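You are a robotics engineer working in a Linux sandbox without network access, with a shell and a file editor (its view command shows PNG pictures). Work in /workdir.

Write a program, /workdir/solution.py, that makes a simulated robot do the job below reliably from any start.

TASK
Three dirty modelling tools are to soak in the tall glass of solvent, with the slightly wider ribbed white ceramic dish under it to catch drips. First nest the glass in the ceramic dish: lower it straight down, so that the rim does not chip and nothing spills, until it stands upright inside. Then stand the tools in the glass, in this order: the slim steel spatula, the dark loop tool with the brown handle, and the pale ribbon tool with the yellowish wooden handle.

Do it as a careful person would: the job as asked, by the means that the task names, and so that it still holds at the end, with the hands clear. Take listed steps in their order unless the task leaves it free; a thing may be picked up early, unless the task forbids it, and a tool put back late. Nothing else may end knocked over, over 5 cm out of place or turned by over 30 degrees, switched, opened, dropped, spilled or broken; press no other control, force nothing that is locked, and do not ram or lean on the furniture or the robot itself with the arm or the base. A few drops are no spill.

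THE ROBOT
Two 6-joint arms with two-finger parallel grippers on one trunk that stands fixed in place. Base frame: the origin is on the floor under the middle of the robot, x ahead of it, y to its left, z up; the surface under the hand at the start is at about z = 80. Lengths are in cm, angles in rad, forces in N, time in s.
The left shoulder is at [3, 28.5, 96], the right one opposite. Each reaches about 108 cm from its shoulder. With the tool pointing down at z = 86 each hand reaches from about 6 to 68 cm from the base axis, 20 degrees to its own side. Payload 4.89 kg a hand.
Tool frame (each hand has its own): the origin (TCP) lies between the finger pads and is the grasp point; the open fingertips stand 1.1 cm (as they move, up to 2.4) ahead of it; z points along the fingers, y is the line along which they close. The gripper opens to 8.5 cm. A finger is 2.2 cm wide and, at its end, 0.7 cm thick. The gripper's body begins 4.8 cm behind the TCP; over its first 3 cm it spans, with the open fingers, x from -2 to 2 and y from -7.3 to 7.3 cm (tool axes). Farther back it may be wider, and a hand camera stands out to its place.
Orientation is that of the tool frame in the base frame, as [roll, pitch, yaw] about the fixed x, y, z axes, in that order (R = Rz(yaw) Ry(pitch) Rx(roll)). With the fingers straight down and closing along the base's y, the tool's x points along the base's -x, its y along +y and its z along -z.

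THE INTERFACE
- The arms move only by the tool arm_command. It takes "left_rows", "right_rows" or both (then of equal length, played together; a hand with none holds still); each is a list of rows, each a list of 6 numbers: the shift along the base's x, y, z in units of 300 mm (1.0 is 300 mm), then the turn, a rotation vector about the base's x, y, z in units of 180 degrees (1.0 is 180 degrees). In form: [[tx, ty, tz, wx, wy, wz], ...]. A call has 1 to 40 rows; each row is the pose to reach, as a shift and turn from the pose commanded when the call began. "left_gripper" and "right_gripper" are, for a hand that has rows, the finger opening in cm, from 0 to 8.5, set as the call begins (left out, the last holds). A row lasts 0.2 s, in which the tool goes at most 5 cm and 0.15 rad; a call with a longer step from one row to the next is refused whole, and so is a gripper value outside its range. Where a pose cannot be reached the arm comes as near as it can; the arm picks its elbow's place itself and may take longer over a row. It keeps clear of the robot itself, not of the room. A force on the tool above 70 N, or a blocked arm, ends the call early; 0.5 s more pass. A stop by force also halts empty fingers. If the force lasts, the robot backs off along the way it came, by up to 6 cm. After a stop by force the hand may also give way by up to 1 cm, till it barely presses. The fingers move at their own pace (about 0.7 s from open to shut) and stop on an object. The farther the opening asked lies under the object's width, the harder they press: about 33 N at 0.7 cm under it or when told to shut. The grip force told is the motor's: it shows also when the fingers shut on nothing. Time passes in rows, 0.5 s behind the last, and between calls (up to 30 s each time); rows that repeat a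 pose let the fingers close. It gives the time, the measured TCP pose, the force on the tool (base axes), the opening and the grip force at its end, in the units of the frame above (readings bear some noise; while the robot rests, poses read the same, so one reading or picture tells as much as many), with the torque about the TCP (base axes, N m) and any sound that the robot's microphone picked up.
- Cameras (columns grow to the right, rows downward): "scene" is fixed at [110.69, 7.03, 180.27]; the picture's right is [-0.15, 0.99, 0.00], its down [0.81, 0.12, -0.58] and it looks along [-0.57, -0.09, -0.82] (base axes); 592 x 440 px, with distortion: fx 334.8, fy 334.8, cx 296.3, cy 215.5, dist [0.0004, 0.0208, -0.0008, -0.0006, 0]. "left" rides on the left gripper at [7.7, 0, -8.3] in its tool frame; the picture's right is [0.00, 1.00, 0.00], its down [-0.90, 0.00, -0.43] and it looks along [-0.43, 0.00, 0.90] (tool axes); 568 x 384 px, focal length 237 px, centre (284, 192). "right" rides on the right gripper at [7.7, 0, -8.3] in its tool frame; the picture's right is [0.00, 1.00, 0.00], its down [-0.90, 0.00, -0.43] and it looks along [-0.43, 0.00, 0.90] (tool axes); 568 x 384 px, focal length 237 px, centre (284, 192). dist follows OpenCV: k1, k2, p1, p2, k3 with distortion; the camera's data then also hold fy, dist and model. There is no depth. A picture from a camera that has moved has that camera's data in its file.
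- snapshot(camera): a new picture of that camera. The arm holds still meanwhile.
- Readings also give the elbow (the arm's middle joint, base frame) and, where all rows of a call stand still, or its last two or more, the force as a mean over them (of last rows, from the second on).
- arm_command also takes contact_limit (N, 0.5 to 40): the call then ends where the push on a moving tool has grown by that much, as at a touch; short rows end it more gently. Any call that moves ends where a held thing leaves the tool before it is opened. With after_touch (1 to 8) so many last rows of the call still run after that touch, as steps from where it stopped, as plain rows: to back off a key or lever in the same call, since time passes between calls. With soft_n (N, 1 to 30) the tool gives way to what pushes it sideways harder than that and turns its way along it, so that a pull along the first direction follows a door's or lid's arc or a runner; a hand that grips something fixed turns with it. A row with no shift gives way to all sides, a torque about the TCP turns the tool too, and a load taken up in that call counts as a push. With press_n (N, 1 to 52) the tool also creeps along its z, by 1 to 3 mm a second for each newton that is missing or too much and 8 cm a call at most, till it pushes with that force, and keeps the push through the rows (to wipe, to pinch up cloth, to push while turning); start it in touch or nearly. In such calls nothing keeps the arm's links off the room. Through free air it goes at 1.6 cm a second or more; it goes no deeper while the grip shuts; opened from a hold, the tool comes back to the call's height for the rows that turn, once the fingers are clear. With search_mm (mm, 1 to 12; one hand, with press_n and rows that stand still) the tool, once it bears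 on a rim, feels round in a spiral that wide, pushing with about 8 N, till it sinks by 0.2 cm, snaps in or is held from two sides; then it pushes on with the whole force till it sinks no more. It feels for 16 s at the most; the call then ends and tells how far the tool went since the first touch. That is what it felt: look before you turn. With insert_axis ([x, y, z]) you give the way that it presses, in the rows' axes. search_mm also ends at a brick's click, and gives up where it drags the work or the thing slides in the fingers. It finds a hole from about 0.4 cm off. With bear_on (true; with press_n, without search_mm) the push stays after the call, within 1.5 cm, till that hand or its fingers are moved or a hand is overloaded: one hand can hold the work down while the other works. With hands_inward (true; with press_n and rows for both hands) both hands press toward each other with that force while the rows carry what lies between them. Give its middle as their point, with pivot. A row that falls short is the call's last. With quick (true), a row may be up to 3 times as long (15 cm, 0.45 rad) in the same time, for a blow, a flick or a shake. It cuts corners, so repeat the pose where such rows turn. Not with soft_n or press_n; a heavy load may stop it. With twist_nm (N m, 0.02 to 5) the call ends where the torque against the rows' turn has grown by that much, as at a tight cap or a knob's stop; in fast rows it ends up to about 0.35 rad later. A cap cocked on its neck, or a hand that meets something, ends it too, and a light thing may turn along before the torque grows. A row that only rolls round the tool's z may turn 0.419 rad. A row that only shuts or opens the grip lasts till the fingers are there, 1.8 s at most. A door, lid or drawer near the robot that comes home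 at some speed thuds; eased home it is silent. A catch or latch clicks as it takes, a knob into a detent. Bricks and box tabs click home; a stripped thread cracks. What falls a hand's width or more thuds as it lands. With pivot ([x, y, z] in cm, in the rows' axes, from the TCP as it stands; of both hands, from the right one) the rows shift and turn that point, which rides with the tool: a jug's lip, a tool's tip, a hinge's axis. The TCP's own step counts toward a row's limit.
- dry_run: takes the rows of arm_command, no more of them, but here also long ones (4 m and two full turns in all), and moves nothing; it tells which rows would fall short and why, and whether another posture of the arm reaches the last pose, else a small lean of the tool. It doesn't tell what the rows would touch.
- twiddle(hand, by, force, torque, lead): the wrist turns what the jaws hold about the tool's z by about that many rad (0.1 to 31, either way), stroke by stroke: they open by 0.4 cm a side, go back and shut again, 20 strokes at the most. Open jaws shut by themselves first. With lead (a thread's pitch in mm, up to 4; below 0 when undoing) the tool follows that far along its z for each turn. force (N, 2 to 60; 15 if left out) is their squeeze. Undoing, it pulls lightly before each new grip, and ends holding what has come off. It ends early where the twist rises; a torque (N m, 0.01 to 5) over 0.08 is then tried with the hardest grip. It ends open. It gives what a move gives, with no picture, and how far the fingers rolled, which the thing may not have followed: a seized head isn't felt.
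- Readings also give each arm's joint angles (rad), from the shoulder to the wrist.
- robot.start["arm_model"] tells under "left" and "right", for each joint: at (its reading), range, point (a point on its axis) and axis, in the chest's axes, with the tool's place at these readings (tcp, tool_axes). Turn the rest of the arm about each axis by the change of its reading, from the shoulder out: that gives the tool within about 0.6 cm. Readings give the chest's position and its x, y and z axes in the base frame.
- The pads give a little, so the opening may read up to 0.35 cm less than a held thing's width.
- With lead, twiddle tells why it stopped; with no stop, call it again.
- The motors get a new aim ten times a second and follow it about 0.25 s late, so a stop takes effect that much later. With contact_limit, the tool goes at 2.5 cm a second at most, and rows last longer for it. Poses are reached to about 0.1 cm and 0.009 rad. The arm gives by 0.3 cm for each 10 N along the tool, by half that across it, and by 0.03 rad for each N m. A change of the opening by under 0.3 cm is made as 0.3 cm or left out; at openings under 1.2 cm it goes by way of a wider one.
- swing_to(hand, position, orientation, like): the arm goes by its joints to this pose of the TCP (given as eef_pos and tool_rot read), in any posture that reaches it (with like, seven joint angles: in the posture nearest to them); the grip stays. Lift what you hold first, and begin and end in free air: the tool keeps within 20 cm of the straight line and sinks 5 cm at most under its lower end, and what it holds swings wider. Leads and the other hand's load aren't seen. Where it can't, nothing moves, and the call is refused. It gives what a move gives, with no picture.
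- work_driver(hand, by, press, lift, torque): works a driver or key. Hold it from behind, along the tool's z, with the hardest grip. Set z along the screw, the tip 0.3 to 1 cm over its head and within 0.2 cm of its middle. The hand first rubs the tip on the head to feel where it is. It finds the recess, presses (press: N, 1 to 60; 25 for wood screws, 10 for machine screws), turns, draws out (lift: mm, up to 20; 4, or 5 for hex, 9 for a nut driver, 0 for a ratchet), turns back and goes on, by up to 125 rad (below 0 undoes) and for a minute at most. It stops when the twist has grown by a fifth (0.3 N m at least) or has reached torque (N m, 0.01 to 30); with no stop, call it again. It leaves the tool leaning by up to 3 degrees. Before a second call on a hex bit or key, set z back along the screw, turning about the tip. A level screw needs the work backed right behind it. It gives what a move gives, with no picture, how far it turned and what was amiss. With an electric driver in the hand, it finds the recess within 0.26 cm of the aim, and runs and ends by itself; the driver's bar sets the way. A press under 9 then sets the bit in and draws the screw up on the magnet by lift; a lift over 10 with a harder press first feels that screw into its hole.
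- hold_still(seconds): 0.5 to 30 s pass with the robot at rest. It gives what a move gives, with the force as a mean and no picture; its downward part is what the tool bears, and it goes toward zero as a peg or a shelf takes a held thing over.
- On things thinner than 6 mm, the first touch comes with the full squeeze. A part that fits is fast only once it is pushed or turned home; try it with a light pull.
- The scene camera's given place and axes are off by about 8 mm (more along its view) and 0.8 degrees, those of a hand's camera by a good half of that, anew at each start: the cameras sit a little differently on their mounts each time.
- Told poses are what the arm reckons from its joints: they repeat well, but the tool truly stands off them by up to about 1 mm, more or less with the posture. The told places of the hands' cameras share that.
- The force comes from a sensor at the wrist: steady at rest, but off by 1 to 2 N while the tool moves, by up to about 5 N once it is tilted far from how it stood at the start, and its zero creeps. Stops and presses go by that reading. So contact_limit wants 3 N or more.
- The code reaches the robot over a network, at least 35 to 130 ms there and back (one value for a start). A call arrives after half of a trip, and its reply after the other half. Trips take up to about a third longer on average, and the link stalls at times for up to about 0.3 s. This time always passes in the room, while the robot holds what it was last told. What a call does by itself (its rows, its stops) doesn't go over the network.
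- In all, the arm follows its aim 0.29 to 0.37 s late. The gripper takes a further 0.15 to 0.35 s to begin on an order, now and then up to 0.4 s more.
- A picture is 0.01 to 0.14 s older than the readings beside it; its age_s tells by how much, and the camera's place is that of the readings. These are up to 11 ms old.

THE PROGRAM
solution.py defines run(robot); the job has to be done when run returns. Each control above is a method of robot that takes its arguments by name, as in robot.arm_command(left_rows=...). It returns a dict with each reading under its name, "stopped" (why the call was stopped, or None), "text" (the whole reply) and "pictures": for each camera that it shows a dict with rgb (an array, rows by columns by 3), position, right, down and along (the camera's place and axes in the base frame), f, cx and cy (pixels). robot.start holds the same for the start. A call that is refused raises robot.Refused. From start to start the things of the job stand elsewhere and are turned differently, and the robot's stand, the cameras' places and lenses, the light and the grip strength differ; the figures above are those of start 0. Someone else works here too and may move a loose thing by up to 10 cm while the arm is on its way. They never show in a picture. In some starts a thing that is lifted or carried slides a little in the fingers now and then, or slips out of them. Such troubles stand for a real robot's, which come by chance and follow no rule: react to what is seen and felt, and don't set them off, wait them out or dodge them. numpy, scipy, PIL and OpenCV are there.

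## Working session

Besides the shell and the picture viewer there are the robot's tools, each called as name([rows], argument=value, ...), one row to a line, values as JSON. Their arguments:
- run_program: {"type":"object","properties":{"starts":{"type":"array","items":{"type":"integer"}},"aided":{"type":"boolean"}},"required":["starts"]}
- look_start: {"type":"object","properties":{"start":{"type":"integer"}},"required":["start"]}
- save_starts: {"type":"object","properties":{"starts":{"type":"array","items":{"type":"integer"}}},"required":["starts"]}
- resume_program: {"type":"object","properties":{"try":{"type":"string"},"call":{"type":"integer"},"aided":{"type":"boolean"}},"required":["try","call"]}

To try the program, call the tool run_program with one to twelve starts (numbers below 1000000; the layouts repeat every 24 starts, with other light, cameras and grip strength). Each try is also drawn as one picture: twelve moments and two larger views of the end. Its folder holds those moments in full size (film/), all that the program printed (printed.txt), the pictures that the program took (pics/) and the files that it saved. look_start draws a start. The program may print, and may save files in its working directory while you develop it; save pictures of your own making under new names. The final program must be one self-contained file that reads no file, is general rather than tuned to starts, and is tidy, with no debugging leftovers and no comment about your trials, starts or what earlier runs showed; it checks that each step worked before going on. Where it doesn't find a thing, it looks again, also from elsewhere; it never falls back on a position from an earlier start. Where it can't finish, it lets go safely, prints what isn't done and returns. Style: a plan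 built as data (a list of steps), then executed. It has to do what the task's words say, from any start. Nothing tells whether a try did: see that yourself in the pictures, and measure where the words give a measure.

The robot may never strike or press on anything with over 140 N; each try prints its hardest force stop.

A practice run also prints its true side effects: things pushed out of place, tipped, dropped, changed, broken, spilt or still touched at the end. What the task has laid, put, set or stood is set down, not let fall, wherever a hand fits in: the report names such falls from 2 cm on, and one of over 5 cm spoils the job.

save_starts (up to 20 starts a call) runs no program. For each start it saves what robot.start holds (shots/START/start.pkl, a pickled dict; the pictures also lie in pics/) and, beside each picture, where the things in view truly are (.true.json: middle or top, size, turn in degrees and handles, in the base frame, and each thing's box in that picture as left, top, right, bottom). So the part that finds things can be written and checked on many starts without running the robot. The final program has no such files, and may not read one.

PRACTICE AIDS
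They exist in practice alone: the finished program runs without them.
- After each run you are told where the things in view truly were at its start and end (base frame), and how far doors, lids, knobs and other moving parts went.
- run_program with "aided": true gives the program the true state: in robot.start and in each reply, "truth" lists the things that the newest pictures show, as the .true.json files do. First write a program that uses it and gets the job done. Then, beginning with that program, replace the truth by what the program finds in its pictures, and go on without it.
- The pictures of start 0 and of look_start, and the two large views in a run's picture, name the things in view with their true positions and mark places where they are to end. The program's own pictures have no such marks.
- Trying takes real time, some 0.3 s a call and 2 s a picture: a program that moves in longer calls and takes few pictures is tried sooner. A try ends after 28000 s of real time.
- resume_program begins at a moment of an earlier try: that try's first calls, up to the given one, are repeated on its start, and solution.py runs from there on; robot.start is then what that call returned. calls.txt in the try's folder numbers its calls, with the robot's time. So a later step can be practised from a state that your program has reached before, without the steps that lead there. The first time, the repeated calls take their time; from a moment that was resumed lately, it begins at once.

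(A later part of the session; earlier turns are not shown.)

```bash
cd /workdir && cat src/a_head.py src/b_arm.py src/h_job.py
```

```text
"""Nest the tall glass in the ribbed dish, then stand three modelling tools in the glass.

Lengths are in cm, angles in rad, all in the robot's base frame unless said otherwise.
"""
import contextlib
import functools
import itertools
from dataclasses import dataclass, replace

import cv2
import numpy as np
from scipy import ndimage, optimize
from scipy.spatial.transform import Rotation, Slerp

HANDS = ("left", "right")
UP = np.array([0.0, 0.0, 1.0])
TABLE_Z = 80.0


class Failed(Exception):
    """An attempt did not work out; the message says how."""


# ---------------------------------------------------------------- geometry

def unit(v):
    v = np.asarray(v, float)
    return v / np.linalg.norm(v, axis=-1, keepdims=True)


def turn(rotvec):
    return Rotation.from_rotvec(rotvec).as_matrix()


def rotvec(R):
    return Rotation.from_matrix(R).as_rotvec()


def heading(azimuth):
    return np.array([np.cos(azimuth), np.sin(azimuth), 0.0])


def leaning(azimuth, lean=0.0):
    """Hand orientation with the camera toward azimuth and the fingers leaning that way too."""
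    z = heading(azimuth) * np.sin(lean) - UP * np.cos(lean)
    x = heading(azimuth) * np.cos(lean) + UP * np.sin(lean)
    return np.column_stack([x, np.cross(z, x), z])


def aimed(z, toward):
    """Orientations with the third axis along z and the first as near as can be to toward."""
    z = unit(z)
    x = unit(toward - z * np.sum(toward * z, axis=-1, keepdims=True))
    return np.stack([x, np.cross(z, x), np.broadcast_to(z, x.shape)], axis=-1)


def other(hand):
    return HANDS[1 - HANDS.index(hand)]


def level_grid(low, high, cell, z=0.0):
    x, y = np.meshgrid(np.arange(low[0], high[0], cell), np.arange(low[1], high[1], cell), indexing="ij")
    return np.stack([x, y, np.full_like(x, z)], axis=-1)


def climb(score, start, steps, rounds=4):
    """Coarse-to-fine search for the best of a score that takes a batch of vectors."""
    best = np.array(start, float)
    offsets = np.array(list(itertools.product(*[(0, -1, 1, -2, 2) if s else (0,) for s in steps]))) * steps
    for _ in range(rounds):
        best = best + offsets[np.argmax(score(best + offsets))]
        offsets = offsets / 2
    return best


# ---------------------------------------------------------------- the robot's body

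TIP_Z = 2.4          # how far the nearly shut fingertips stand ahead of the TCP
PAD_HALF = 1.1       # half a finger's width
FULL_OPEN = 8.5


def chain(a, b, radius, count):
    """Balls (x, y, z, radius) in a row from a to b."""
    return np.column_stack([np.linspace(a, b, count), np.full(count, radius)])


def fingertip_z(opening):
    return TIP_Z - 1.3 * (opening / FULL_OPEN) ** 2.6


def finger_balls(opening):
    """The two fingers' last links as balls in the tool frame."""
    tip = fingertip_z(opening)
    return np.vstack([chain([x, side * (opening / 2 + 0.6), tip - 0.6],
                            [x, side * (opening / 2 + 0.6), tip - 3.6], 0.65, 4)
                      for side in (-1, 1) for x in (-0.5, 0.5)])


def gripper_balls(opening):
    """Knuckles, body, camera and cable box as balls in the tool frame."""
    tip = fingertip_z(opening)
    parts = [chain([0, 0, -7], [0, 0, -9], 2.6, 2), chain([0, 0, -12], [0, 0, -21], 4.0, 5),
             chain([4.5, 0, -12], [8.1, 0, -9.9], 1.9, 3),
             chain([-4.2, -0.7, -9.6], [-4.2, 0.7, -9.6], 1.5, 2),
             chain([-4.2, -0.7, -11.2], [-4.2, 0.7, -11.2], 1.5, 2)]
    for side in (-1, 1):
        root = [0, side * (opening / 2 + 1.0), tip - 4.9]
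        knee = [0, side * (opening / 2 + 2.4), tip - 5.0]
        elbow = [0, side * (5.5 + 0.11 * opening), -6.6 - 0.25 * opening]
        parts += [chain(knee, elbow, 1.3, 4), chain(root, [0, side * 1.5, -7.5], 1.6, 3),
                  chain(elbow, [0, side * 3.0, -8.8], 1.5, 2)]
    return np.vstack(parts)


def hand_balls(opening, margin=0.0):
    return padded(np.vstack([finger_balls(opening), gripper_balls(opening)]), margin)


def padded(balls, margin):
    return balls + [0, 0, 0, margin]


TRUNK = np.vstack([chain([-12.3, 0, 80], [-12.3, 0, 150], 7.5, 12), [[-6, 0, 158, 11]],      # the post and its head
                   chain([6, -42, 84], [6, -42, 98], 7.0, 2), chain([6, 42, 84], [6, 42, 98], 7.0, 2)])


class Arm:
    """Kinematics of one arm, kept to the elbow-up posture and away from singular ones."""

    JOINTS = [0, 1, 3, 4, 5, 6]

    def __init__(self, start, hand):
        model = start["arm_model"][hand]
        chest, axes = np.array(start["chest position"]), np.array(start["chest axes"])
        self.rest = np.array(model["at"])[self.JOINTS]
        self.points = np.array(model["point"])[self.JOINTS] @ axes + chest
        self.axes = unit(np.array(model["axis"])[self.JOINTS] @ axes)
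        self.tcp = np.array(model["tcp"]) @ axes + chest
        self.tool = Rotation.from_matrix((np.array(model["tool_axes"]) @ axes).T).as_matrix()
        self.low, self.high = (np.array(model["range"])[self.JOINTS] + [0.06, -0.06]).T
        self.low[[2, 4]], self.high[4] = (0.3, 0.35), np.pi - 0.35
        self.cross = [np.cross(np.eye(3), axis) for axis in self.axes]
        _, shoulder, elbow, wrist1, wrist2, flange = self.points
        inward = unit(wrist2 - wrist1)
        wrist3 = flange - 10.0 * self.tool[:, 2]
        self.links = {
            1: chain(shoulder + inward, elbow + 14.0 * inward, np.r_[7.0, np.full(7, 6.0), 7.0], 9),
            2: np.vstack([chain(elbow, wrist1, 5.0, 8), chain(elbow, elbow + 13.0 * inward, 6.5, 3)]),
            3: chain(wrist1 - 1.5 * inward, wrist2, 5.2, 4),
            4: np.vstack([chain(wrist2 - 0.15 * (wrist3 - wrist2), wrist3, 5.2, 3),
                          chain(wrist3 - 1.5 * self.tool[:, 2], flange - 4.0 * self.tool[:, 2], 4.8, 3)])}

    def frames(self, q):
        """Each link's turn and shift from its rest place, for joint angles q (n by 6)."""
        R, t, frames = np.eye(3)[None], np.zeros((1, 3)), []
        for angle, K, point in zip((np.atleast_2d(q) - self.rest).T, self.cross, self.points):
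            joint = np.eye(3) + np.sin(angle)[:, None, None] * K + (1 - np.cos(angle))[:, None, None] * (K @ K)
            t = t + (R @ (point - joint @ point)[..., None])[..., 0]
            R = R @ joint
            frames.append((R, t))
        return frames

    def poses(self, q):
        R, t = self.frames(q)[-1]
        return R @ self.tcp + t, R @ self.tool

    def balls(self, q, on_hand):
        """Centres (n by m by 3) and radii of the links' balls, then of those that ride on the hand."""
        frames = self.frames(q)
        riding = np.column_stack([on_hand[:, :3] @ self.tool.T + self.tcp, on_hand[:, 3]])
        parts = [*self.links.items(), (5, riding)]
        centres = [b[:, :3] @ frames[i][0].transpose(0, 2, 1) + frames[i][1][:, None] for i, b in parts]
        return np.concatenate(centres, axis=1), np.concatenate([b[:, 3] for _, b in parts])

    def solve(self, p, R, seed=None):
        """Joint angles for a batch of hand poses, and which of them are within reach."""
        p, R = np.atleast_2d(p), np.reshape(R, (-1, 3, 3))
        q = np.tile(self.rest if seed is None else seed, (len(p), 1))
        for _ in range(40):
            frames = self.frames(q)
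            at = frames[-1][0] @ self.tcp + frames[-1][1]
            error = np.hstack([p - at, 30 * rotvec(R @ (frames[-1][0] @ self.tool).transpose(0, 2, 1))])
            miss = np.linalg.norm(error, axis=1)
            if miss.max() < 0.01:
                break
            J = np.stack([np.hstack([np.cross(F @ axis, at - F @ point - t), 30 * F @ axis])
                          for (F, t), axis, point in zip(frames, self.axes, self.points)], axis=2)
            JT = J.transpose(0, 2, 1)
            step = np.linalg.solve(JT @ J + np.eye(6), JT @ error[..., None])[..., 0]
            q += step * (0.35 / np.maximum(0.35, np.abs(step).max(axis=1, keepdims=True)))
            q[:, :5] = np.clip(q[:, :5], self.low[:5], self.high[:5])
        q[:, 5] = (q[:, 5] + np.pi) % (2 * np.pi) - np.pi
        return q, (miss < 0.05) & (q[:, 5] > self.low[5]) & (q[:, 5] < self.high[5])


def straight(a, b, spacing=0.5):
    """Hand poses along the straight way from pose a to pose b."""
    w = rotvec(b[1] @ a[1].T)
    count = 2 + int(max(np.linalg.norm(b[0] - a[0]), 30 * np.linalg.norm(w)) / spacing)
    share = np.linspace(0, 1, count)[:, None]
    return a[0] + share * (b[0] - a[0]), turn(share * w) @ a[1]


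def joint_line(corners, spacing=0.02):
    return np.vstack([np.linspace(a, b, 2 + int(np.abs(b - a).max() / spacing))
                      for a, b in zip(corners, corners[1:])])


class Body:
    """Moves the real arms and keeps their newest readings."""

    def __init__(self, robot):
        self.robot = robot
        self.now = robot.start
        self.arms = {hand: Arm(robot.start, hand) for hand in HANDS}

    def pose(self, hand):
        return (np.array(self.now[f"{hand}_eef_pos"]),
                Rotation.from_euler("xyz", self.now[f"{hand}_tool_rot"]).as_matrix())

    def joints(self, hand):
        return np.array(self.now[f"{hand}_joint angles"])[Arm.JOINTS]

    def opening(self, hand):
        return self.now[f"{hand}_grip_width"]

    def command(self, hand, rows, **options):
        try:
            self.now = self.robot.arm_command(**{f"{hand}_rows": np.asarray(rows).tolist()}, **options)
        except self.robot.Refused as refusal:
            raise Failed(f"the {hand} arm refused a move: {refusal}") from None
        return self.now["stopped"]

    def follow(self, hand, path, step=4.0, ease=True, **options):
        """Play dense hand poses at up to step cm a row; tell why the arm stopped early, if it did."""
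        p, R = path
        turns = np.linalg.norm(rotvec(R[1:] @ R[:-1].transpose(0, 2, 1)), axis=1)
        cost = np.r_[0, np.cumsum(np.maximum(np.linalg.norm(np.diff(p, axis=0), axis=1), 33 * turns) + 1e-9)]
        rows = max(1, int(np.ceil(cost[-1] / step)))
        paces = np.ones(rows)
        if ease:
            paces = np.r_[0.3, 0.7, paces[2:], 0.7, 0.3]
        marks = np.cumsum(paces) / paces.sum() * cost[-1]
        spots = np.column_stack([np.interp(marks, cost, p[:, k]) for k in range(3)])
        attitudes = Slerp(cost, Rotation.from_matrix(R))(np.minimum(marks, cost[-1])).as_matrix()
        while len(spots):
            p0, R0 = self.pose(hand)
            turned = rotvec(attitudes[:40] @ R0.T)
            count = max(1, int(np.sum(np.cumsum(np.linalg.norm(turned, axis=1) > 2.8) == 0)))
            stopped = self.command(hand, np.hstack([(spots[:count] - p0) / 30, turned[:count] / np.pi]), **options)
            if stopped:
                return stopped
            p1, R1 = self.pose(hand)
            if np.linalg.norm(p1 - spots[count - 1]) + 15 * np.linalg.norm(rotvec(R1 @ attitudes[count - 1].T)) > 1.5:
                return "the arm fell short of its aim"
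            spots, attitudes = spots[count:], attitudes[count:]
        return None

    def move(self, hand, p, R=None, step=4.0, **options):
        here = self.pose(hand)
        return self.follow(hand, straight(here, (np.asarray(p, float), here[1] if R is None else R)), step, **options)

    def feel(self, hand, p, R=None, step=0.2, force=3.5):
        """Creep toward a pose; tell whether something was touched on the way."""
        return self.move(hand, p, R, step, ease=False, contact_limit=force) is not None

    def grip(self, hand, opening):
        self.command(hand, np.zeros((7, 6)), **{f"{hand}_gripper": float(opening)})
        return self.opening(hand)




# ---------------------------------------------------------------- the job

# Passes of a hand over the bench: from, to, pictures, the camera's side (degrees), the fingers' slant in x and y.
SURVEY = {
    "right": (((66, -10, 125), (54, -10, 125), 3, 50, (0.9, 0.5)),
              ((82, -22, 125), (58, -22, 125), 4, 70, (0.6, 1.0)),
              ((66, -42, 119), (56, -42, 119), 2, 125, (0.25, -0.1)),
              ((40, -28, 118), (32, -42, 118), 2, 180, (0, 0)),
              ((33, -20, 118), (40, -6, 118), 2, 180, (0, 0))),
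    "left": (((32, 40, 118), (40, 28, 118), 2, 180, (0, 0)),
             ((33, 18, 118), (40, 6, 118), 2, 180, (0, 0)),
             ((58, 4, 124), (58, 22, 124), 3, -50, (0.9, -0.3)),
             ((70, 24, 122), (84, 24, 122), 3, -60, (0.55, -0.6)),
             ((88, 32, 125), (66, 32, 125), 4, -75, (0.4, -1.0)),
             ((66, 44, 119), (52, 44, 119), 3, 235, (0.25, 0.1)))}
PARKING = {"left": (38.0, 50.0, 120.0), "right": (38.0, -50.0, 120.0)}
WORK_AREA = (20.0, -50.0), (116.0, 60.0)
GLASS_WIDTHS, GLASS_SQUEEZE = (5.7, 6.7), 5.2
PINCHES = 6


def ring(centre, radius):
    return centre + radius * SPOKES[::12]


def slanting(side, elevation):
    """A dislike for view directions that are not from this side and height, and for those that cast a shadow."""
    wish = unit(side * [1, 1, 0]) * np.cos(elevation) + UP * np.sin(elevation)
    return lambda directions: (2.5 * np.linalg.norm(directions - wish, axis=1) + 4 * np.abs(directions[:, 2] - wish[2])
                               + 25 * np.maximum(directions[:, 2] - 0.9, 0))


def afresh(dislike, target, earlier):
    """A dislike for view directions that also shuns those of earlier pictures."""
    taken = [unit(picture.position - target) for picture in earlier]
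    return lambda directions: dislike(directions) + sum(
        8 * np.maximum(0.6 - np.linalg.norm(directions - direction, axis=1), 0) for direction in taken)


class Job:
    """The steps of the job, and what they learn along the way."""

    def __init__(self, robot):
        self.robot, self.body = robot, Body(robot)
        self.room = Room(self.body)
        self.cameras = {hand: Camera() for hand in HANDS}
        self.parked = {hand: arm.solve(PARKING[hand], leaning(np.pi))[0][0] for hand, arm in self.body.arms.items()}
        self.surveyed = []        # the survey's pictures
        self.cloud = None         # the surface points that they show
        self.last_seen = {}       # tool: its rod where it lay when last seen, or where it left the hand
        self.laid_out = set()     # the tools that have been put down on the way
        self.missed = []          # hand poses at which a grasp came to nothing

    # ---- moving and looking

    def check(self, stopped):
        if stopped:
            raise Failed(stopped)

    def holds(self, hand, widths):
        return widths[0] < self.body.opening(hand) < widths[1]

    def go(self, hand, goal, load=None, low=False):
        """Take a hand to a posture by a clear way; a load (a rod in the hand's frame) may be kept low."""
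        on_hand = hand_balls(self.body.opening(hand), 2.0)
        if self.room.bench is None:
            path = self.body.arms[hand].poses(joint_line([self.body.joints(hand), goal]))
        elif load is None:
            path = self.room.route(hand, goal, on_hand)
        else:
            on_hand = np.vstack([on_hand, padded(load.balls(), 2.2)])
< truncated lines 346-540 >
...ASS], rims[DISH], CARRY_HEIGHT)]
        self.check(self.body.follow(hand, through([self.body.pose(hand), *way]), 1.2))
        self.raise_glass(plan)
        dish = rims[DISH]
        self.check(self.body.move(hand, *plan.at(dish, plan.place, OVER_DISH), step=1.0))
        if self.sight(DISH, [self.look(watcher)]) and np.linalg.norm(rims[DISH] - dish) > 0.7:
            raise Failed("the dish has been moved")

    def raise_glass(self, plan):
        """Raise the glass beside the dish until its foot is seen to be well over the rim, even if it slides."""
        rims = self.room.rims
        for _ in range(4):
            self.check(self.body.move(plan.hand, *plan.beside(rims[GLASS], rims[DISH], OVER_DISH), step=1.0))
            slid = self.glass_slide(plan, self.confirm(DISH, other(plan.hand), 1.0))
            plan.height += slid
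            if plan.height > HIGHEST_HOLD:
                break
            if slid < 0.5:
                return
        raise Failed("the glass keeps sliding in the fingers")

    def glass_slide(self, plan, pictures):
        """How far the held glass has slid down in the fingers."""
        if not self.holds(plan.hand, GLASS_WIDTHS):
            raise Failed("the glass has slipped out of the hand")
        pictures, rim = [*pictures, self.look(plan.hand)], plan.rim(self.body.pose(plan.hand)[0])
        score, slid = max((fit_rim(pictures, GLASS, rim - UP * slid)[1], slid) for slid in np.arange(-0.35, 5, 0.25))
        if score < 0.7 * RIM_SEEN:
            raise Failed("the glass does not hang upright in the hand")
        return slid

    def set_down_glass(self, plan, centred):
        """Lower the glass straight down, into the dish or else beside it; let go and draw the hand back."""
        hand, rims = plan.hand, self.room.rims
        p, R = self.body.pose(hand)
        foot = p[2] - TABLE_Z - plan.height
        places = [(p, R)] * bool(centred or foot < DISH.height) + [plan.beside(rims[GLASS], rims[DISH], foot)]
        for place in places:
            if self.body.opening(hand) < GLASS_WIDTHS[0]:
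                break
            self.body.follow(hand, through([self.body.pose(hand), (p, R), place]), 1.0)
            self.body.feel(hand, *plan.at(*place, -0.5), step=0.2)
            if self.body.pose(hand)[0][2] - TABLE_Z - plan.height < DISH.height - 0.5:
                break
        self.body.grip(hand, FULL_OPEN)
        p, R = self.body.pose(hand)
        in_dish = np.linalg.norm((p - rims[DISH])[:2]) < DISH.radius
        rims[GLASS] = np.r_[p[:2], TABLE_Z + GLASS.height + DISH.floor * in_dish]
        self.body.move(hand, *plan.clear_of(p, R, p[2] - TABLE_Z - plan.height), step=1.0)

    def look_into_glass(self):
        rim = self.room.rims[GLASS]
        sides = np.roll(SPOKES, self.room.random.integers(len(SPOKES)), axis=0)[::10]
        pictures = self.look_round(np.vstack([ring(rim, 3.5), rim - UP * 12]), (24, 30), sides, 0.75)
        if len(pictures) < 2 or not (self.sight(GLASS, pictures) and self.sight(DISH, pictures)):
            raise Failed("the glass and the dish are not to be seen where they were")
        return pictures

    def check_nested(self, pictures):
        rims = self.room.rims
        rim, _ = fit_rim(pictures, GLASS, rims[GLASS], True)
        if np.linalg.norm((rim - rims[DISH])[:2]) > 1.4 or abs(rim[2] - TABLE_Z - DISH.floor - GLASS.height) > 0.7:
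            raise Failed("the glass does not stand upright in the dish")

    # ---- finding a tool

    def examine(self, guess):
        """Look closely at a likely place from three sides, and fit the tool to what is there or near by."""
        tool, side = guess.tool, np.cross(UP, guess.axis)
        points = guess.at(np.array([0, 0.5, 1]) * tool.length) + UP * 0.5
        pictures = self.look_round(points, (21, 26, 32), (side, -guess.axis, -side))
        if len(pictures) < 2:
            return replace(guess, score=0.0)
        rods = [guess, *distinct(spotted(pictures, self.room.bench, tool, guess.middle, 13.0), 3)]
        return max((refined(pictures, rod) for rod in rods), key=self.merit)

    def merit(self, rod):
        """How sure a match is; 1 is sure enough. It counts for more where the survey showed nothing like it."""
        nearest = sorted(self.surveyed, key=lambda picture: np.linalg.norm(picture.position - rod.middle))
        showing = [picture for picture in nearest if picture.sample(picture.free, rod.at(np.arange(12)))[1].all()
                   and self.room.bench.in_sight(picture.position, rod.middle[None] + UP).all()][:4]
        before = fit_rod(showing, rod, np.cross(UP, rod.axis), 4.0, (0, 0.1, 0, 0, 0)).score if showing else rod.score
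        return (rod.score + 0.8 * max(0.0, 0.7 * rod.score - before)) / rod.tool.sure

    def guesses(self, tool):
        """Likely places of a tool: where it was last and round there, then by the survey, then by a new one."""
        def overview(pictures, count):
            view = top_view(pictures, bench, *WORK_AREA)
            return [laid_on(bench, rod) for rod in lying_candidates(*view, tool, count, True)]

        bench = self.room.bench
        if tool not in self.last_seen:
            self.last_seen[tool] = overview(self.surveyed, 1)[0]
        last = laid_on(bench, self.last_seen[tool])
        yield last
        pictures = self.look_round(ring(last.middle + UP * 3, 4), (34, 42), SPOKES[::16])
        rods = distinct(spotted(pictures, bench, tool, last.middle, 24.0), 8)
        yield from sorted(rods, key=self.merit, reverse=True)[:3]
        yield from overview(self.surveyed, 3)
        yield from sorted(overview(self.survey_pictures(), 12), key=self.merit, reverse=True)[:4]

    def find_tool(self, tool):
        for guess in self.guesses(tool):
            rod = self.examine(guess)
            merit = self.merit(rod)
            if merit > 0.75 and (merit < 1 or np.linalg.norm(rod.middle - guess.middle) > 4):
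                rod = self.examine(rod)
            if self.merit(rod) >= 1:
                self.last_seen[tool] = rod
                return rod
        raise Failed(f"the {tool.name} is nowhere to be seen")

    # ---- standing a tool in the glass

    def stand_tool(self, tool):
        if self.left_at_glass(tool) and self.stands(tool):
            return
        self.bring(plan_grasp(self.room, self.find_tool(tool), self.parked, self.missed))
        if not self.stands(tool):
            raise Failed(f"the {tool.name} is not to be seen in the glass")

    def left_at_glass(self, tool):
        return tool in self.last_seen and np.linalg.norm((self.last_seen[tool].middle - self.room.rims[GLASS])[:2]) < 8

    def stands(self, tool):
        """Whether the tool is seen in the nested glass along with the earlier ones; their places are kept."""
        pictures = self.look_into_glass()
        self.check_nested(pictures)
        rim = self.room.rims[GLASS]
        rods = standing_in(pictures, rim, [*self.room.standing, tool])
        if any(rod.score < rod.tool.standing_sure * (1 if rod.tool is tool else 0.7) for rod in rods.values()):
            return False
        self.room.standing = {tool: replace(rod, butt=rod.butt - rim) for tool, rod in rods.items()}
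        return True

    def bring(self, grasp):
        """Take a tool from where it lies into the glass; if that cannot be done, lay it on the table."""
        hand, tool = grasp.hand, grasp.rod.tool
        self.park(other(hand))
        grasp = self.pick_up(grasp)
        held = grasp.held(*self.body.pose(hand))
        try:
            self.check(self.body.follow(hand, through(grasp.lift(*self.body.pose(hand))), 1.0))
            if grasp.makeshift or not (self.holds(hand, tool.firm) or tool in self.laid_out):
                raise Failed(f"the {tool.name} has to be laid out for a better grip")
            self.carry_tool(hand, held)
            self.insert(hand, held)
        except Failed:
            self.last_seen[tool] = held.carried(*self.body.pose(hand))
            if self.holds(hand, tool.widths):
                self.lay_down(hand, held)
            raise

    def pick_up(self, grasp):
        """Pinch a lying tool, afresh if that may make the grip firmer; give the grasp that holds it."""
        hand, tool, seen = grasp.hand, grasp.rod.tool, grasp.rod.score
        self.go_to_pose(hand, grasp.approach[0])
        self.body.grip(hand, grasp.opening)
        try:
            grasp, swings = self.aim(grasp, seen), (0,)
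            for pinches_left in reversed(range(PINCHES)):
                if self.body.feel(hand, *grasp.approach[1], step=0.45):
                    raise Failed(f"the hand met something on its way to the {tool.name}")
                grasp = self.aim(grasp, seen, swings)
                self.body.feel(hand, *grasp.approach[2], step=0.45)
                self.body.feel(hand, grasp.pose[0] - UP * 1.2, step=0.12)
                self.body.grip(hand, 0.0)
                if not self.holds(hand, tool.widths):
                    raise Failed(f"the fingers did not close on the {tool.name}")
                again = grasp.again(self.room, self.parked)
                if self.holds(hand, tool.firm) or not (again and pinches_left):
                    return grasp
                self.body.grip(hand, again.opening)
                self.check(self.body.move(hand, self.body.pose(hand)[0] + UP * 1.8, step=1.0))
                grasp, swings = again, np.linspace(0.3, -1, 5) * grasp.twist
        except Failed:
            self.missed.append(grasp.pose)
            self.body.grip(hand, grasp.opening)
            self.body.follow(hand, through([self.body.pose(hand), *grasp.approach[1::-1]]), 1.5)
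            raise

    def aim(self, grasp, seen, swings=(0,)):
        """The grasp set right by a look from the hand; seen is how well the tool showed when it was found."""
        pictures, side = [self.look(grasp.hand)], np.cross(UP, grasp.rod.axis)
        rod = max((fit_rod(pictures, grasp.rod.swung(grasp.grip, swing), side, grasp.grip, (0.15, 0.15, 0, 0.02, 0))
                   for swing in swings), key=lambda rod: rod.score)
        if rod.score < 0.45 * seen and not grasp.makeshift:
            raise Failed(f"the {rod.tool.name} is no longer where it was")
        return replace(grasp, rod=rod) if rod.score > 0.6 * seen else grasp

    def carry_tool(self, hand, held):
        """Bring the tool low to the table by the glass, then raise it over the glass in the other hand's view."""
        watcher, room = other(hand), self.room
        plan = plan_insertion(room, hand, held, self.parked[watcher])
        postures = self.body.arms[hand].solve(plan.p + np.outer([0, plan.hover], UP), [plan.R] * 2)[0]
        if halt := plan_laying(room, hand, held, self.parked, postures[1]):
            self.go_to_pose(hand, halt, held, low=True)
        rim, side = room.rims[GLASS], plan.R[:, 1]
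        backdrop = self.against_table(rim + UP * 8)
        with contextlib.suppress(Failed):
            self.watch(watcher, np.vstack([ring(rim, 3), rim + UP * 14]), (24, 29, 36),
                       lambda directions: backdrop(directions) - 3 * np.abs(directions @ side),
                       np.vstack([postures, joint_line([self.body.joints(hand), postures[1]], 0.4)]))
        self.sight(GLASS, [self.look(watcher)])
        self.hover(hand, held)

    def hover(self, hand, held, blocked=()):
        """Take the held tool to the top of its way into the glass; the other arm makes room if need be."""
        try:
            plan = plan_insertion(self.room, hand, held, None, blocked)
        except Failed:
            self.park(other(hand))
            plan = plan_insertion(self.room, hand, held, None, blocked)
        self.go_to_pose(hand, plan.pose(plan.hover), held)
        return plan

    def insert(self, hand, held):
        """Lower the held tool into the glass until it stands on the floor, and let it go."""
        watcher, tool, blocked = other(hand), held.tool, []
        for _ in range(4):
            pictures = [self.look(hand), self.look(watcher)]
            if not self.holds(hand, tool.widths):
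                raise Failed(f"the {tool.name} has slipped out of the hand")
            held = in_fingers(pictures, held, (PAD_CORNER - held.butt) @ held.axis, *self.body.pose(hand))
            if not self.sight(GLASS, pictures):
                self.confirm(GLASS, watcher, np.inf)
            plan = self.hover(hand, held, blocked)
            lowest = max(plan.least, -1.2)
            if not self.body.feel(hand, *plan.pose(max(lowest, 0) + 1.5), step=0.45):
                self.body.feel(hand, *plan.pose(lowest), step=0.12)
            self.last_seen[tool] = held.carried(*self.body.pose(hand))
            done = not self.holds(hand, tool.widths) or self.body.pose(hand)[0][2] - plan.p[2] < max(lowest + 0.5, 1.7)
            if done:
                self.body.grip(hand, tool.release)
            self.check(self.body.move(hand, *plan.pose(plan.hover), step=1.0))
            if done:
                return
            blocked.append(self.last_seen[tool].tip)
        raise Failed(f"the {tool.name} does not go down into the glass")

    def lay_down(self, hand, held):
        """Put a held tool down on the bare table, or else on whatever is under it, and let it go."""
        with contextlib.suppress(Failed):
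            self.park(other(hand))
            if place := plan_laying(self.room, hand, held, self.parked):
                self.go_to_pose(hand, place, held, low=True)
        if self.holds(hand, held.tool.widths):
            self.body.feel(hand, np.r_[self.body.pose(hand)[0][:2], TABLE_Z], step=0.25)
        self.last_seen[held.tool] = held.carried(*self.body.pose(hand))
        self.laid_out.add(held.tool)
        self.body.grip(hand, TOOL_OPENING)
        self.body.move(hand, self.body.pose(hand)[0] + UP * 6, step=1.5)

    # ---- finishing

    def withdraw(self):
        for hand in HANDS:
            self.park(hand)


PLAN = [
    ("survey the bench", Job.survey, (), 2),
    ("nest the glass in the dish", Job.nest_glass, (), 5),
    ("stand the steel spatula in the glass", Job.stand_tool, (SPATULA,), 9),
    ("stand the dark loop tool in the glass", Job.stand_tool, (LOOP_TOOL,), 9),
    ("stand the pale ribbon tool in the glass", Job.stand_tool, (RIBBON_TOOL,), 9),
    ("take the hands clear", Job.withdraw, (), 2),
]


def achieved(job, aim, step, arguments, attempts):
    for _ in range(attempts):
        try:
            step(job, *arguments)
            return True
        except Failed as trouble:
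            print(f"Trying to {aim}: {trouble}.")
    return False


def run(robot):
    job, undone = Job(robot), []
    for entry in PLAN:
        aim, step, *_ = entry
        if (undone and step is not Job.withdraw) or not achieved(job, *entry):
            undone.append(aim)
    print(f"Not done: {'; '.join(undone)}." if undone else "Done: the glass stands in the dish with the tools in it.")
```

```bash
cd /workdir && sed -n 55,270p src/h_job.py
```

```text
    # ---- moving and looking

    def check(self, stopped):
        if stopped:
            raise Failed(stopped)

    def holds(self, hand, widths):
        return widths[0] < self.body.opening(hand) < widths[1]

    def go(self, hand, goal, load=None, low=False):
        """Take a hand to a posture by a clear way; a load (a rod in the hand's frame) may be kept low."""
        on_hand = hand_balls(self.body.opening(hand), 2.0)
        if self.room.bench is None:
            path = self.body.arms[hand].poses(joint_line([self.body.joints(hand), goal]))
        elif load is None:
            path = self.room.route(hand, goal, on_hand)
        else:
            on_hand = np.vstack([on_hand, padded(load.balls(), 2.2)])
            path = self.room.route(hand, goal, on_hand, load.middle if low else None)
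        self.check(self.body.follow(hand, path, 4.0 if load is None else 2.5))

    def go_to_pose(self, hand, pose, load=None, low=False):
        q, reached = self.body.arms[hand].solve(*pose)
        if not reached[0]:
            raise Failed(f"the {hand} arm cannot reach {np.round(pose[0])}")
        self.go(hand, q[0], load, low)

    def park(self, hand):
        if travel(self.body.joints(hand), self.parked[hand]) > 2:
            self.go(hand, self.parked[hand])
        if self.body.opening(hand) < FULL_OPEN - 0.5:
            self.body.grip(hand, FULL_OPEN)

    def look(self, hand):
        balls = [np.column_stack([centres[0], radii]) for centres, radii in (
            self.body.arms[h].balls(self.body.joints(h), hand_balls(self.body.opening(h))) for h in HANDS)]
        return Picture(self.cameras[hand], self.robot.snapshot(camera=hand)["pictures"][hand], np.vstack(balls))

    def best_view(self, hand, points, distances, dislike, other_postures):
        """The cost and posture of the best view of the points; dislike rates the directions toward the camera."""
        views = [(np.inf, None)]
        for distance in distances:
            q, directions = self.room.viewpoints(hand, points, distance, other_postures)
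            costs = dislike(directions) + strain(q) / 3 + travel(q, self.body.joints(hand)) / 120 + distance / 8
            views += zip(costs + self.room.crowding(hand, q, other_postures), q)
        return min(views, key=lambda view: view[0])

    def watch(self, hand, points, distances, dislike, other_postures=None):
        """Bring a hand's camera to where it sees the points while the other arm goes through these postures."""
        postures = np.vstack([self.body.joints(other(hand)), *([] if other_postures is None else other_postures)])
        _, posture = self.best_view(hand, points, distances, dislike, postures)
        if posture is None:
            raise Failed(f"the {hand} camera finds no clear view")
        self.go(hand, posture)

    def photograph(self, points, distances, dislike, earlier=()):
        """A picture of the points, by whichever hand suits, from another side than the earlier ones."""
        dislike = afresh(dislike, np.mean(points, axis=0), earlier)
        views = {hand: self.best_view(hand, points, distances, dislike, self.parked[other(hand)]) for hand in HANDS}
        hand = min(HANDS, key=lambda h: views[h][0])
        if views[hand][1] is None:
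            raise Failed(f"no camera can get a view of {np.round(np.mean(points, axis=0))}")
        self.park(other(hand))
        if self.body.opening(hand) < FULL_OPEN - 0.5:
            self.park(hand)
        self.go(hand, views[hand][1])
        return self.look(hand)

    def look_round(self, points, distances, sides, elevation=1.0):
        """Pictures of the points from each of these sides, as far as they can be had."""
        pictures = []
        for side in sides:
            with contextlib.suppress(Failed):
                pictures.append(self.photograph(points, distances, slanting(side, elevation), pictures))
        return pictures

    def against_table(self, rim):
        """A dislike for directions that do not show a rim at a slant with the bare table behind it."""
        def dislike(directions):
            behind = ring(rim, 4.5) - (directions * (rim[2] - TABLE_Z) / directions[:, 2:])[:, None]
            bare = self.room.bench.covers(behind) & (self.room.bench.height(behind) < TABLE_Z + 0.3)
            return 5 * np.abs(directions[:, 2] - 0.85) + 4 * (1 - bare.mean(axis=1))
        return dislike

    # ---- surveying

    def survey_pictures(self):
        pictures, shift = [], self.room.random.uniform(-1.5, 1.5, 3) * [1, 1, 0]
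        self.park("left")
        for hand, passes in SURVEY.items():
            for first, last, count, side, slant in passes:
                for p in np.linspace(first, last, count) + shift:
                    self.go_to_pose(hand, (p, aimed([*slant, -1], heading(np.radians(side)))))
                    pictures.append(self.look(hand))
            self.park(hand)
        return pictures

    def survey(self):
        """Calibrate the cameras, find the glass and the dish, and map the bench."""
        pictures = self.survey_pictures()
        calibrate(pictures, list(self.cameras.values()))
        balance_colours(pictures, list(self.cameras.values()))
        for vessel in GLASS, DISH:
            rim = find_rim(pictures, vessel, TABLE_Z + vessel.height)
            if rim is None:
                raise Failed(f"the {vessel.name} is nowhere to be seen")
            self.room.rims[vessel] = rim
        self.surveyed, self.cloud = pictures, surface_points(pictures)
        self.map_bench()

    def map_bench(self):
        """Map the bench without the glass and the dish, whose places are kept apart."""
        for rim in self.room.rims.values():
            self.cloud = self.cloud[np.linalg.norm(self.cloud[:, :2] - rim[:2], axis=1) > DISH.radius + 2.5]
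        self.room.bench = Bench(self.cloud)

    # ---- the glass and the dish

    def sight(self, vessel, pictures, reach=13.0):
        """Take the vessel's place from these pictures, if they show it near where it was."""
        known = self.room.rims[vessel]
        rim = find_rim(pictures, vessel, known[2], known, (reach, reach))
        if rim is not None:
            self.room.rims[vessel] = rim
            return True
        rim, score = fit_rim(pictures, vessel, known)
        return score > 0.7 * RIM_SEEN and np.linalg.norm(rim - known) < 0.4

    def locate(self, vessel):
        """Look for a vessel from one side after another, in ever wider bounds."""
        pictures = []
        for reach in 13.0, 13.0, 20.0, 35.0, 50.0:
            known = self.room.rims[vessel]
            pictures.append(self.photograph(ring(known, 5), (22 + reach / 2,), self.against_table(known), pictures))
            if self.sight(vessel, pictures, reach):
                return
        raise Failed(f"the {vessel.name} is nowhere to be seen")

    def confirm(self, vessel, watcher, tolerance):
        """Make sure by the watching hand's camera that the vessel still stands about where it did."""
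        known, pictures = self.room.rims[vessel], [self.look(watcher)]
        while not self.sight(vessel, pictures):
            if len(pictures) == 3:
                raise Failed(f"the {vessel.name} is not where it was")
            self.watch(watcher, ring(known, 5), (28, 36), afresh(self.against_table(known), known, pictures))
            pictures.append(self.look(watcher))
        if np.linalg.norm(self.room.rims[vessel] - known) > tolerance:
            raise Failed(f"the {vessel.name} has been moved")
        return pictures

    def nest_glass(self):
        rims = self.room.rims
        self.locate(DISH)
        self.locate(GLASS)
        self.map_bench()
        if np.linalg.norm((rims[GLASS] - rims[DISH])[:2]) > DISH.radius - GLASS.radius:
            self.move_glass(*self.plan_glass())
        self.check_nested(self.look_into_glass())

    def plan_glass(self):
        """The best way for the glass that the other hand can watch, with that hand's postures at pick and dish."""
        glass, dish = self.room.rims[GLASS], self.room.rims[DISH]
        for plan in glass_plans(self.room, self.parked, self.missed):
            watcher, lifted = other(plan.hand), plan.rim(plan.beside(glass, dish, OVER_DISH)[0])
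            at_glass, at_dish = (self.body.arms[plan.hand].solve(*map(np.array, zip(*poses)))[0]
                                 for poses in plan.way(glass, dish))
            _, dish_view = self.best_view(watcher, np.vstack([ring(dish, 5), ring(lifted, 3.5)]), (28, 34, 42),
                                          self.against_table(lifted), np.vstack([at_glass, at_dish]))
            if dish_view is not None:
                _, glass_view = self.best_view(watcher, ring(glass, 5), (26, 32, 40), self.against_table(glass),
                                               joint_line([self.parked[plan.hand], *at_glass[:2]], 0.3))
                if glass_view is not None:
                    return plan, glass_view, dish_view
        raise Failed("found no way to carry the glass to the dish")

    def move_glass(self, plan, glass_view, dish_view):
        self.missed.append(plan.at(self.room.rims[GLASS], plan.pick))
        self.park(plan.hand)
        self.go(other(plan.hand), glass_view)
        self.take_glass(plan)
        try:
            self.go(other(plan.hand), dish_view)
            self.carry_glass(plan)
        except Failed:
            self.set_down_glass(plan, centred=False)
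            raise
        self.set_down_glass(plan, centred=True)

    def take_glass(self, plan):
        """Slide the open hand round the glass, looking again at each stage, and grip it."""
        hand, watcher, rims = plan.hand, other(plan.hand), self.room.rims
        start = plan.clear_of(rims[GLASS], plan.pick)
        self.go_to_pose(hand, start)
        try:
            for share, tolerance in (0.7, 1.5), (0.0, 0.8):
                self.confirm(GLASS, watcher, tolerance)
                p, R = plan.at(rims[GLASS], plan.pick)
                if self.body.feel(hand, p + share * (plan.clear_of(p, R)[0] - p), R, step=0.45):
                    raise Failed("the hand met something on its way round the glass")
            self.confirm(GLASS, watcher, 0.8)
            self.body.grip(hand, GLASS_SQUEEZE)
            if not self.holds(hand, GLASS_WIDTHS):
                raise Failed("the fingers did not close on the glass")
        except Failed:
            self.body.grip(hand, FULL_OPEN)
            self.body.move(hand, *start, step=1.5)
            raise

    def carry_glass(self, plan):
        """Bring the held glass low over the table to the dish, then over its rim until it hangs over the middle."""
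        hand, watcher, rims = plan.hand, other(plan.hand), self.room.rims
        self.confirm(DISH, watcher, 2.0)
        way = [plan.at(rims[GLASS], plan.pick, CARRY_HEIGHT), plan.beside(rims[GLASS], rims[DISH], CARRY_HEIGHT)]
        self.check(self.body.follow(hand, through([self.body.pose(hand), *way]), 1.2))
        self.raise_glass(plan)
```

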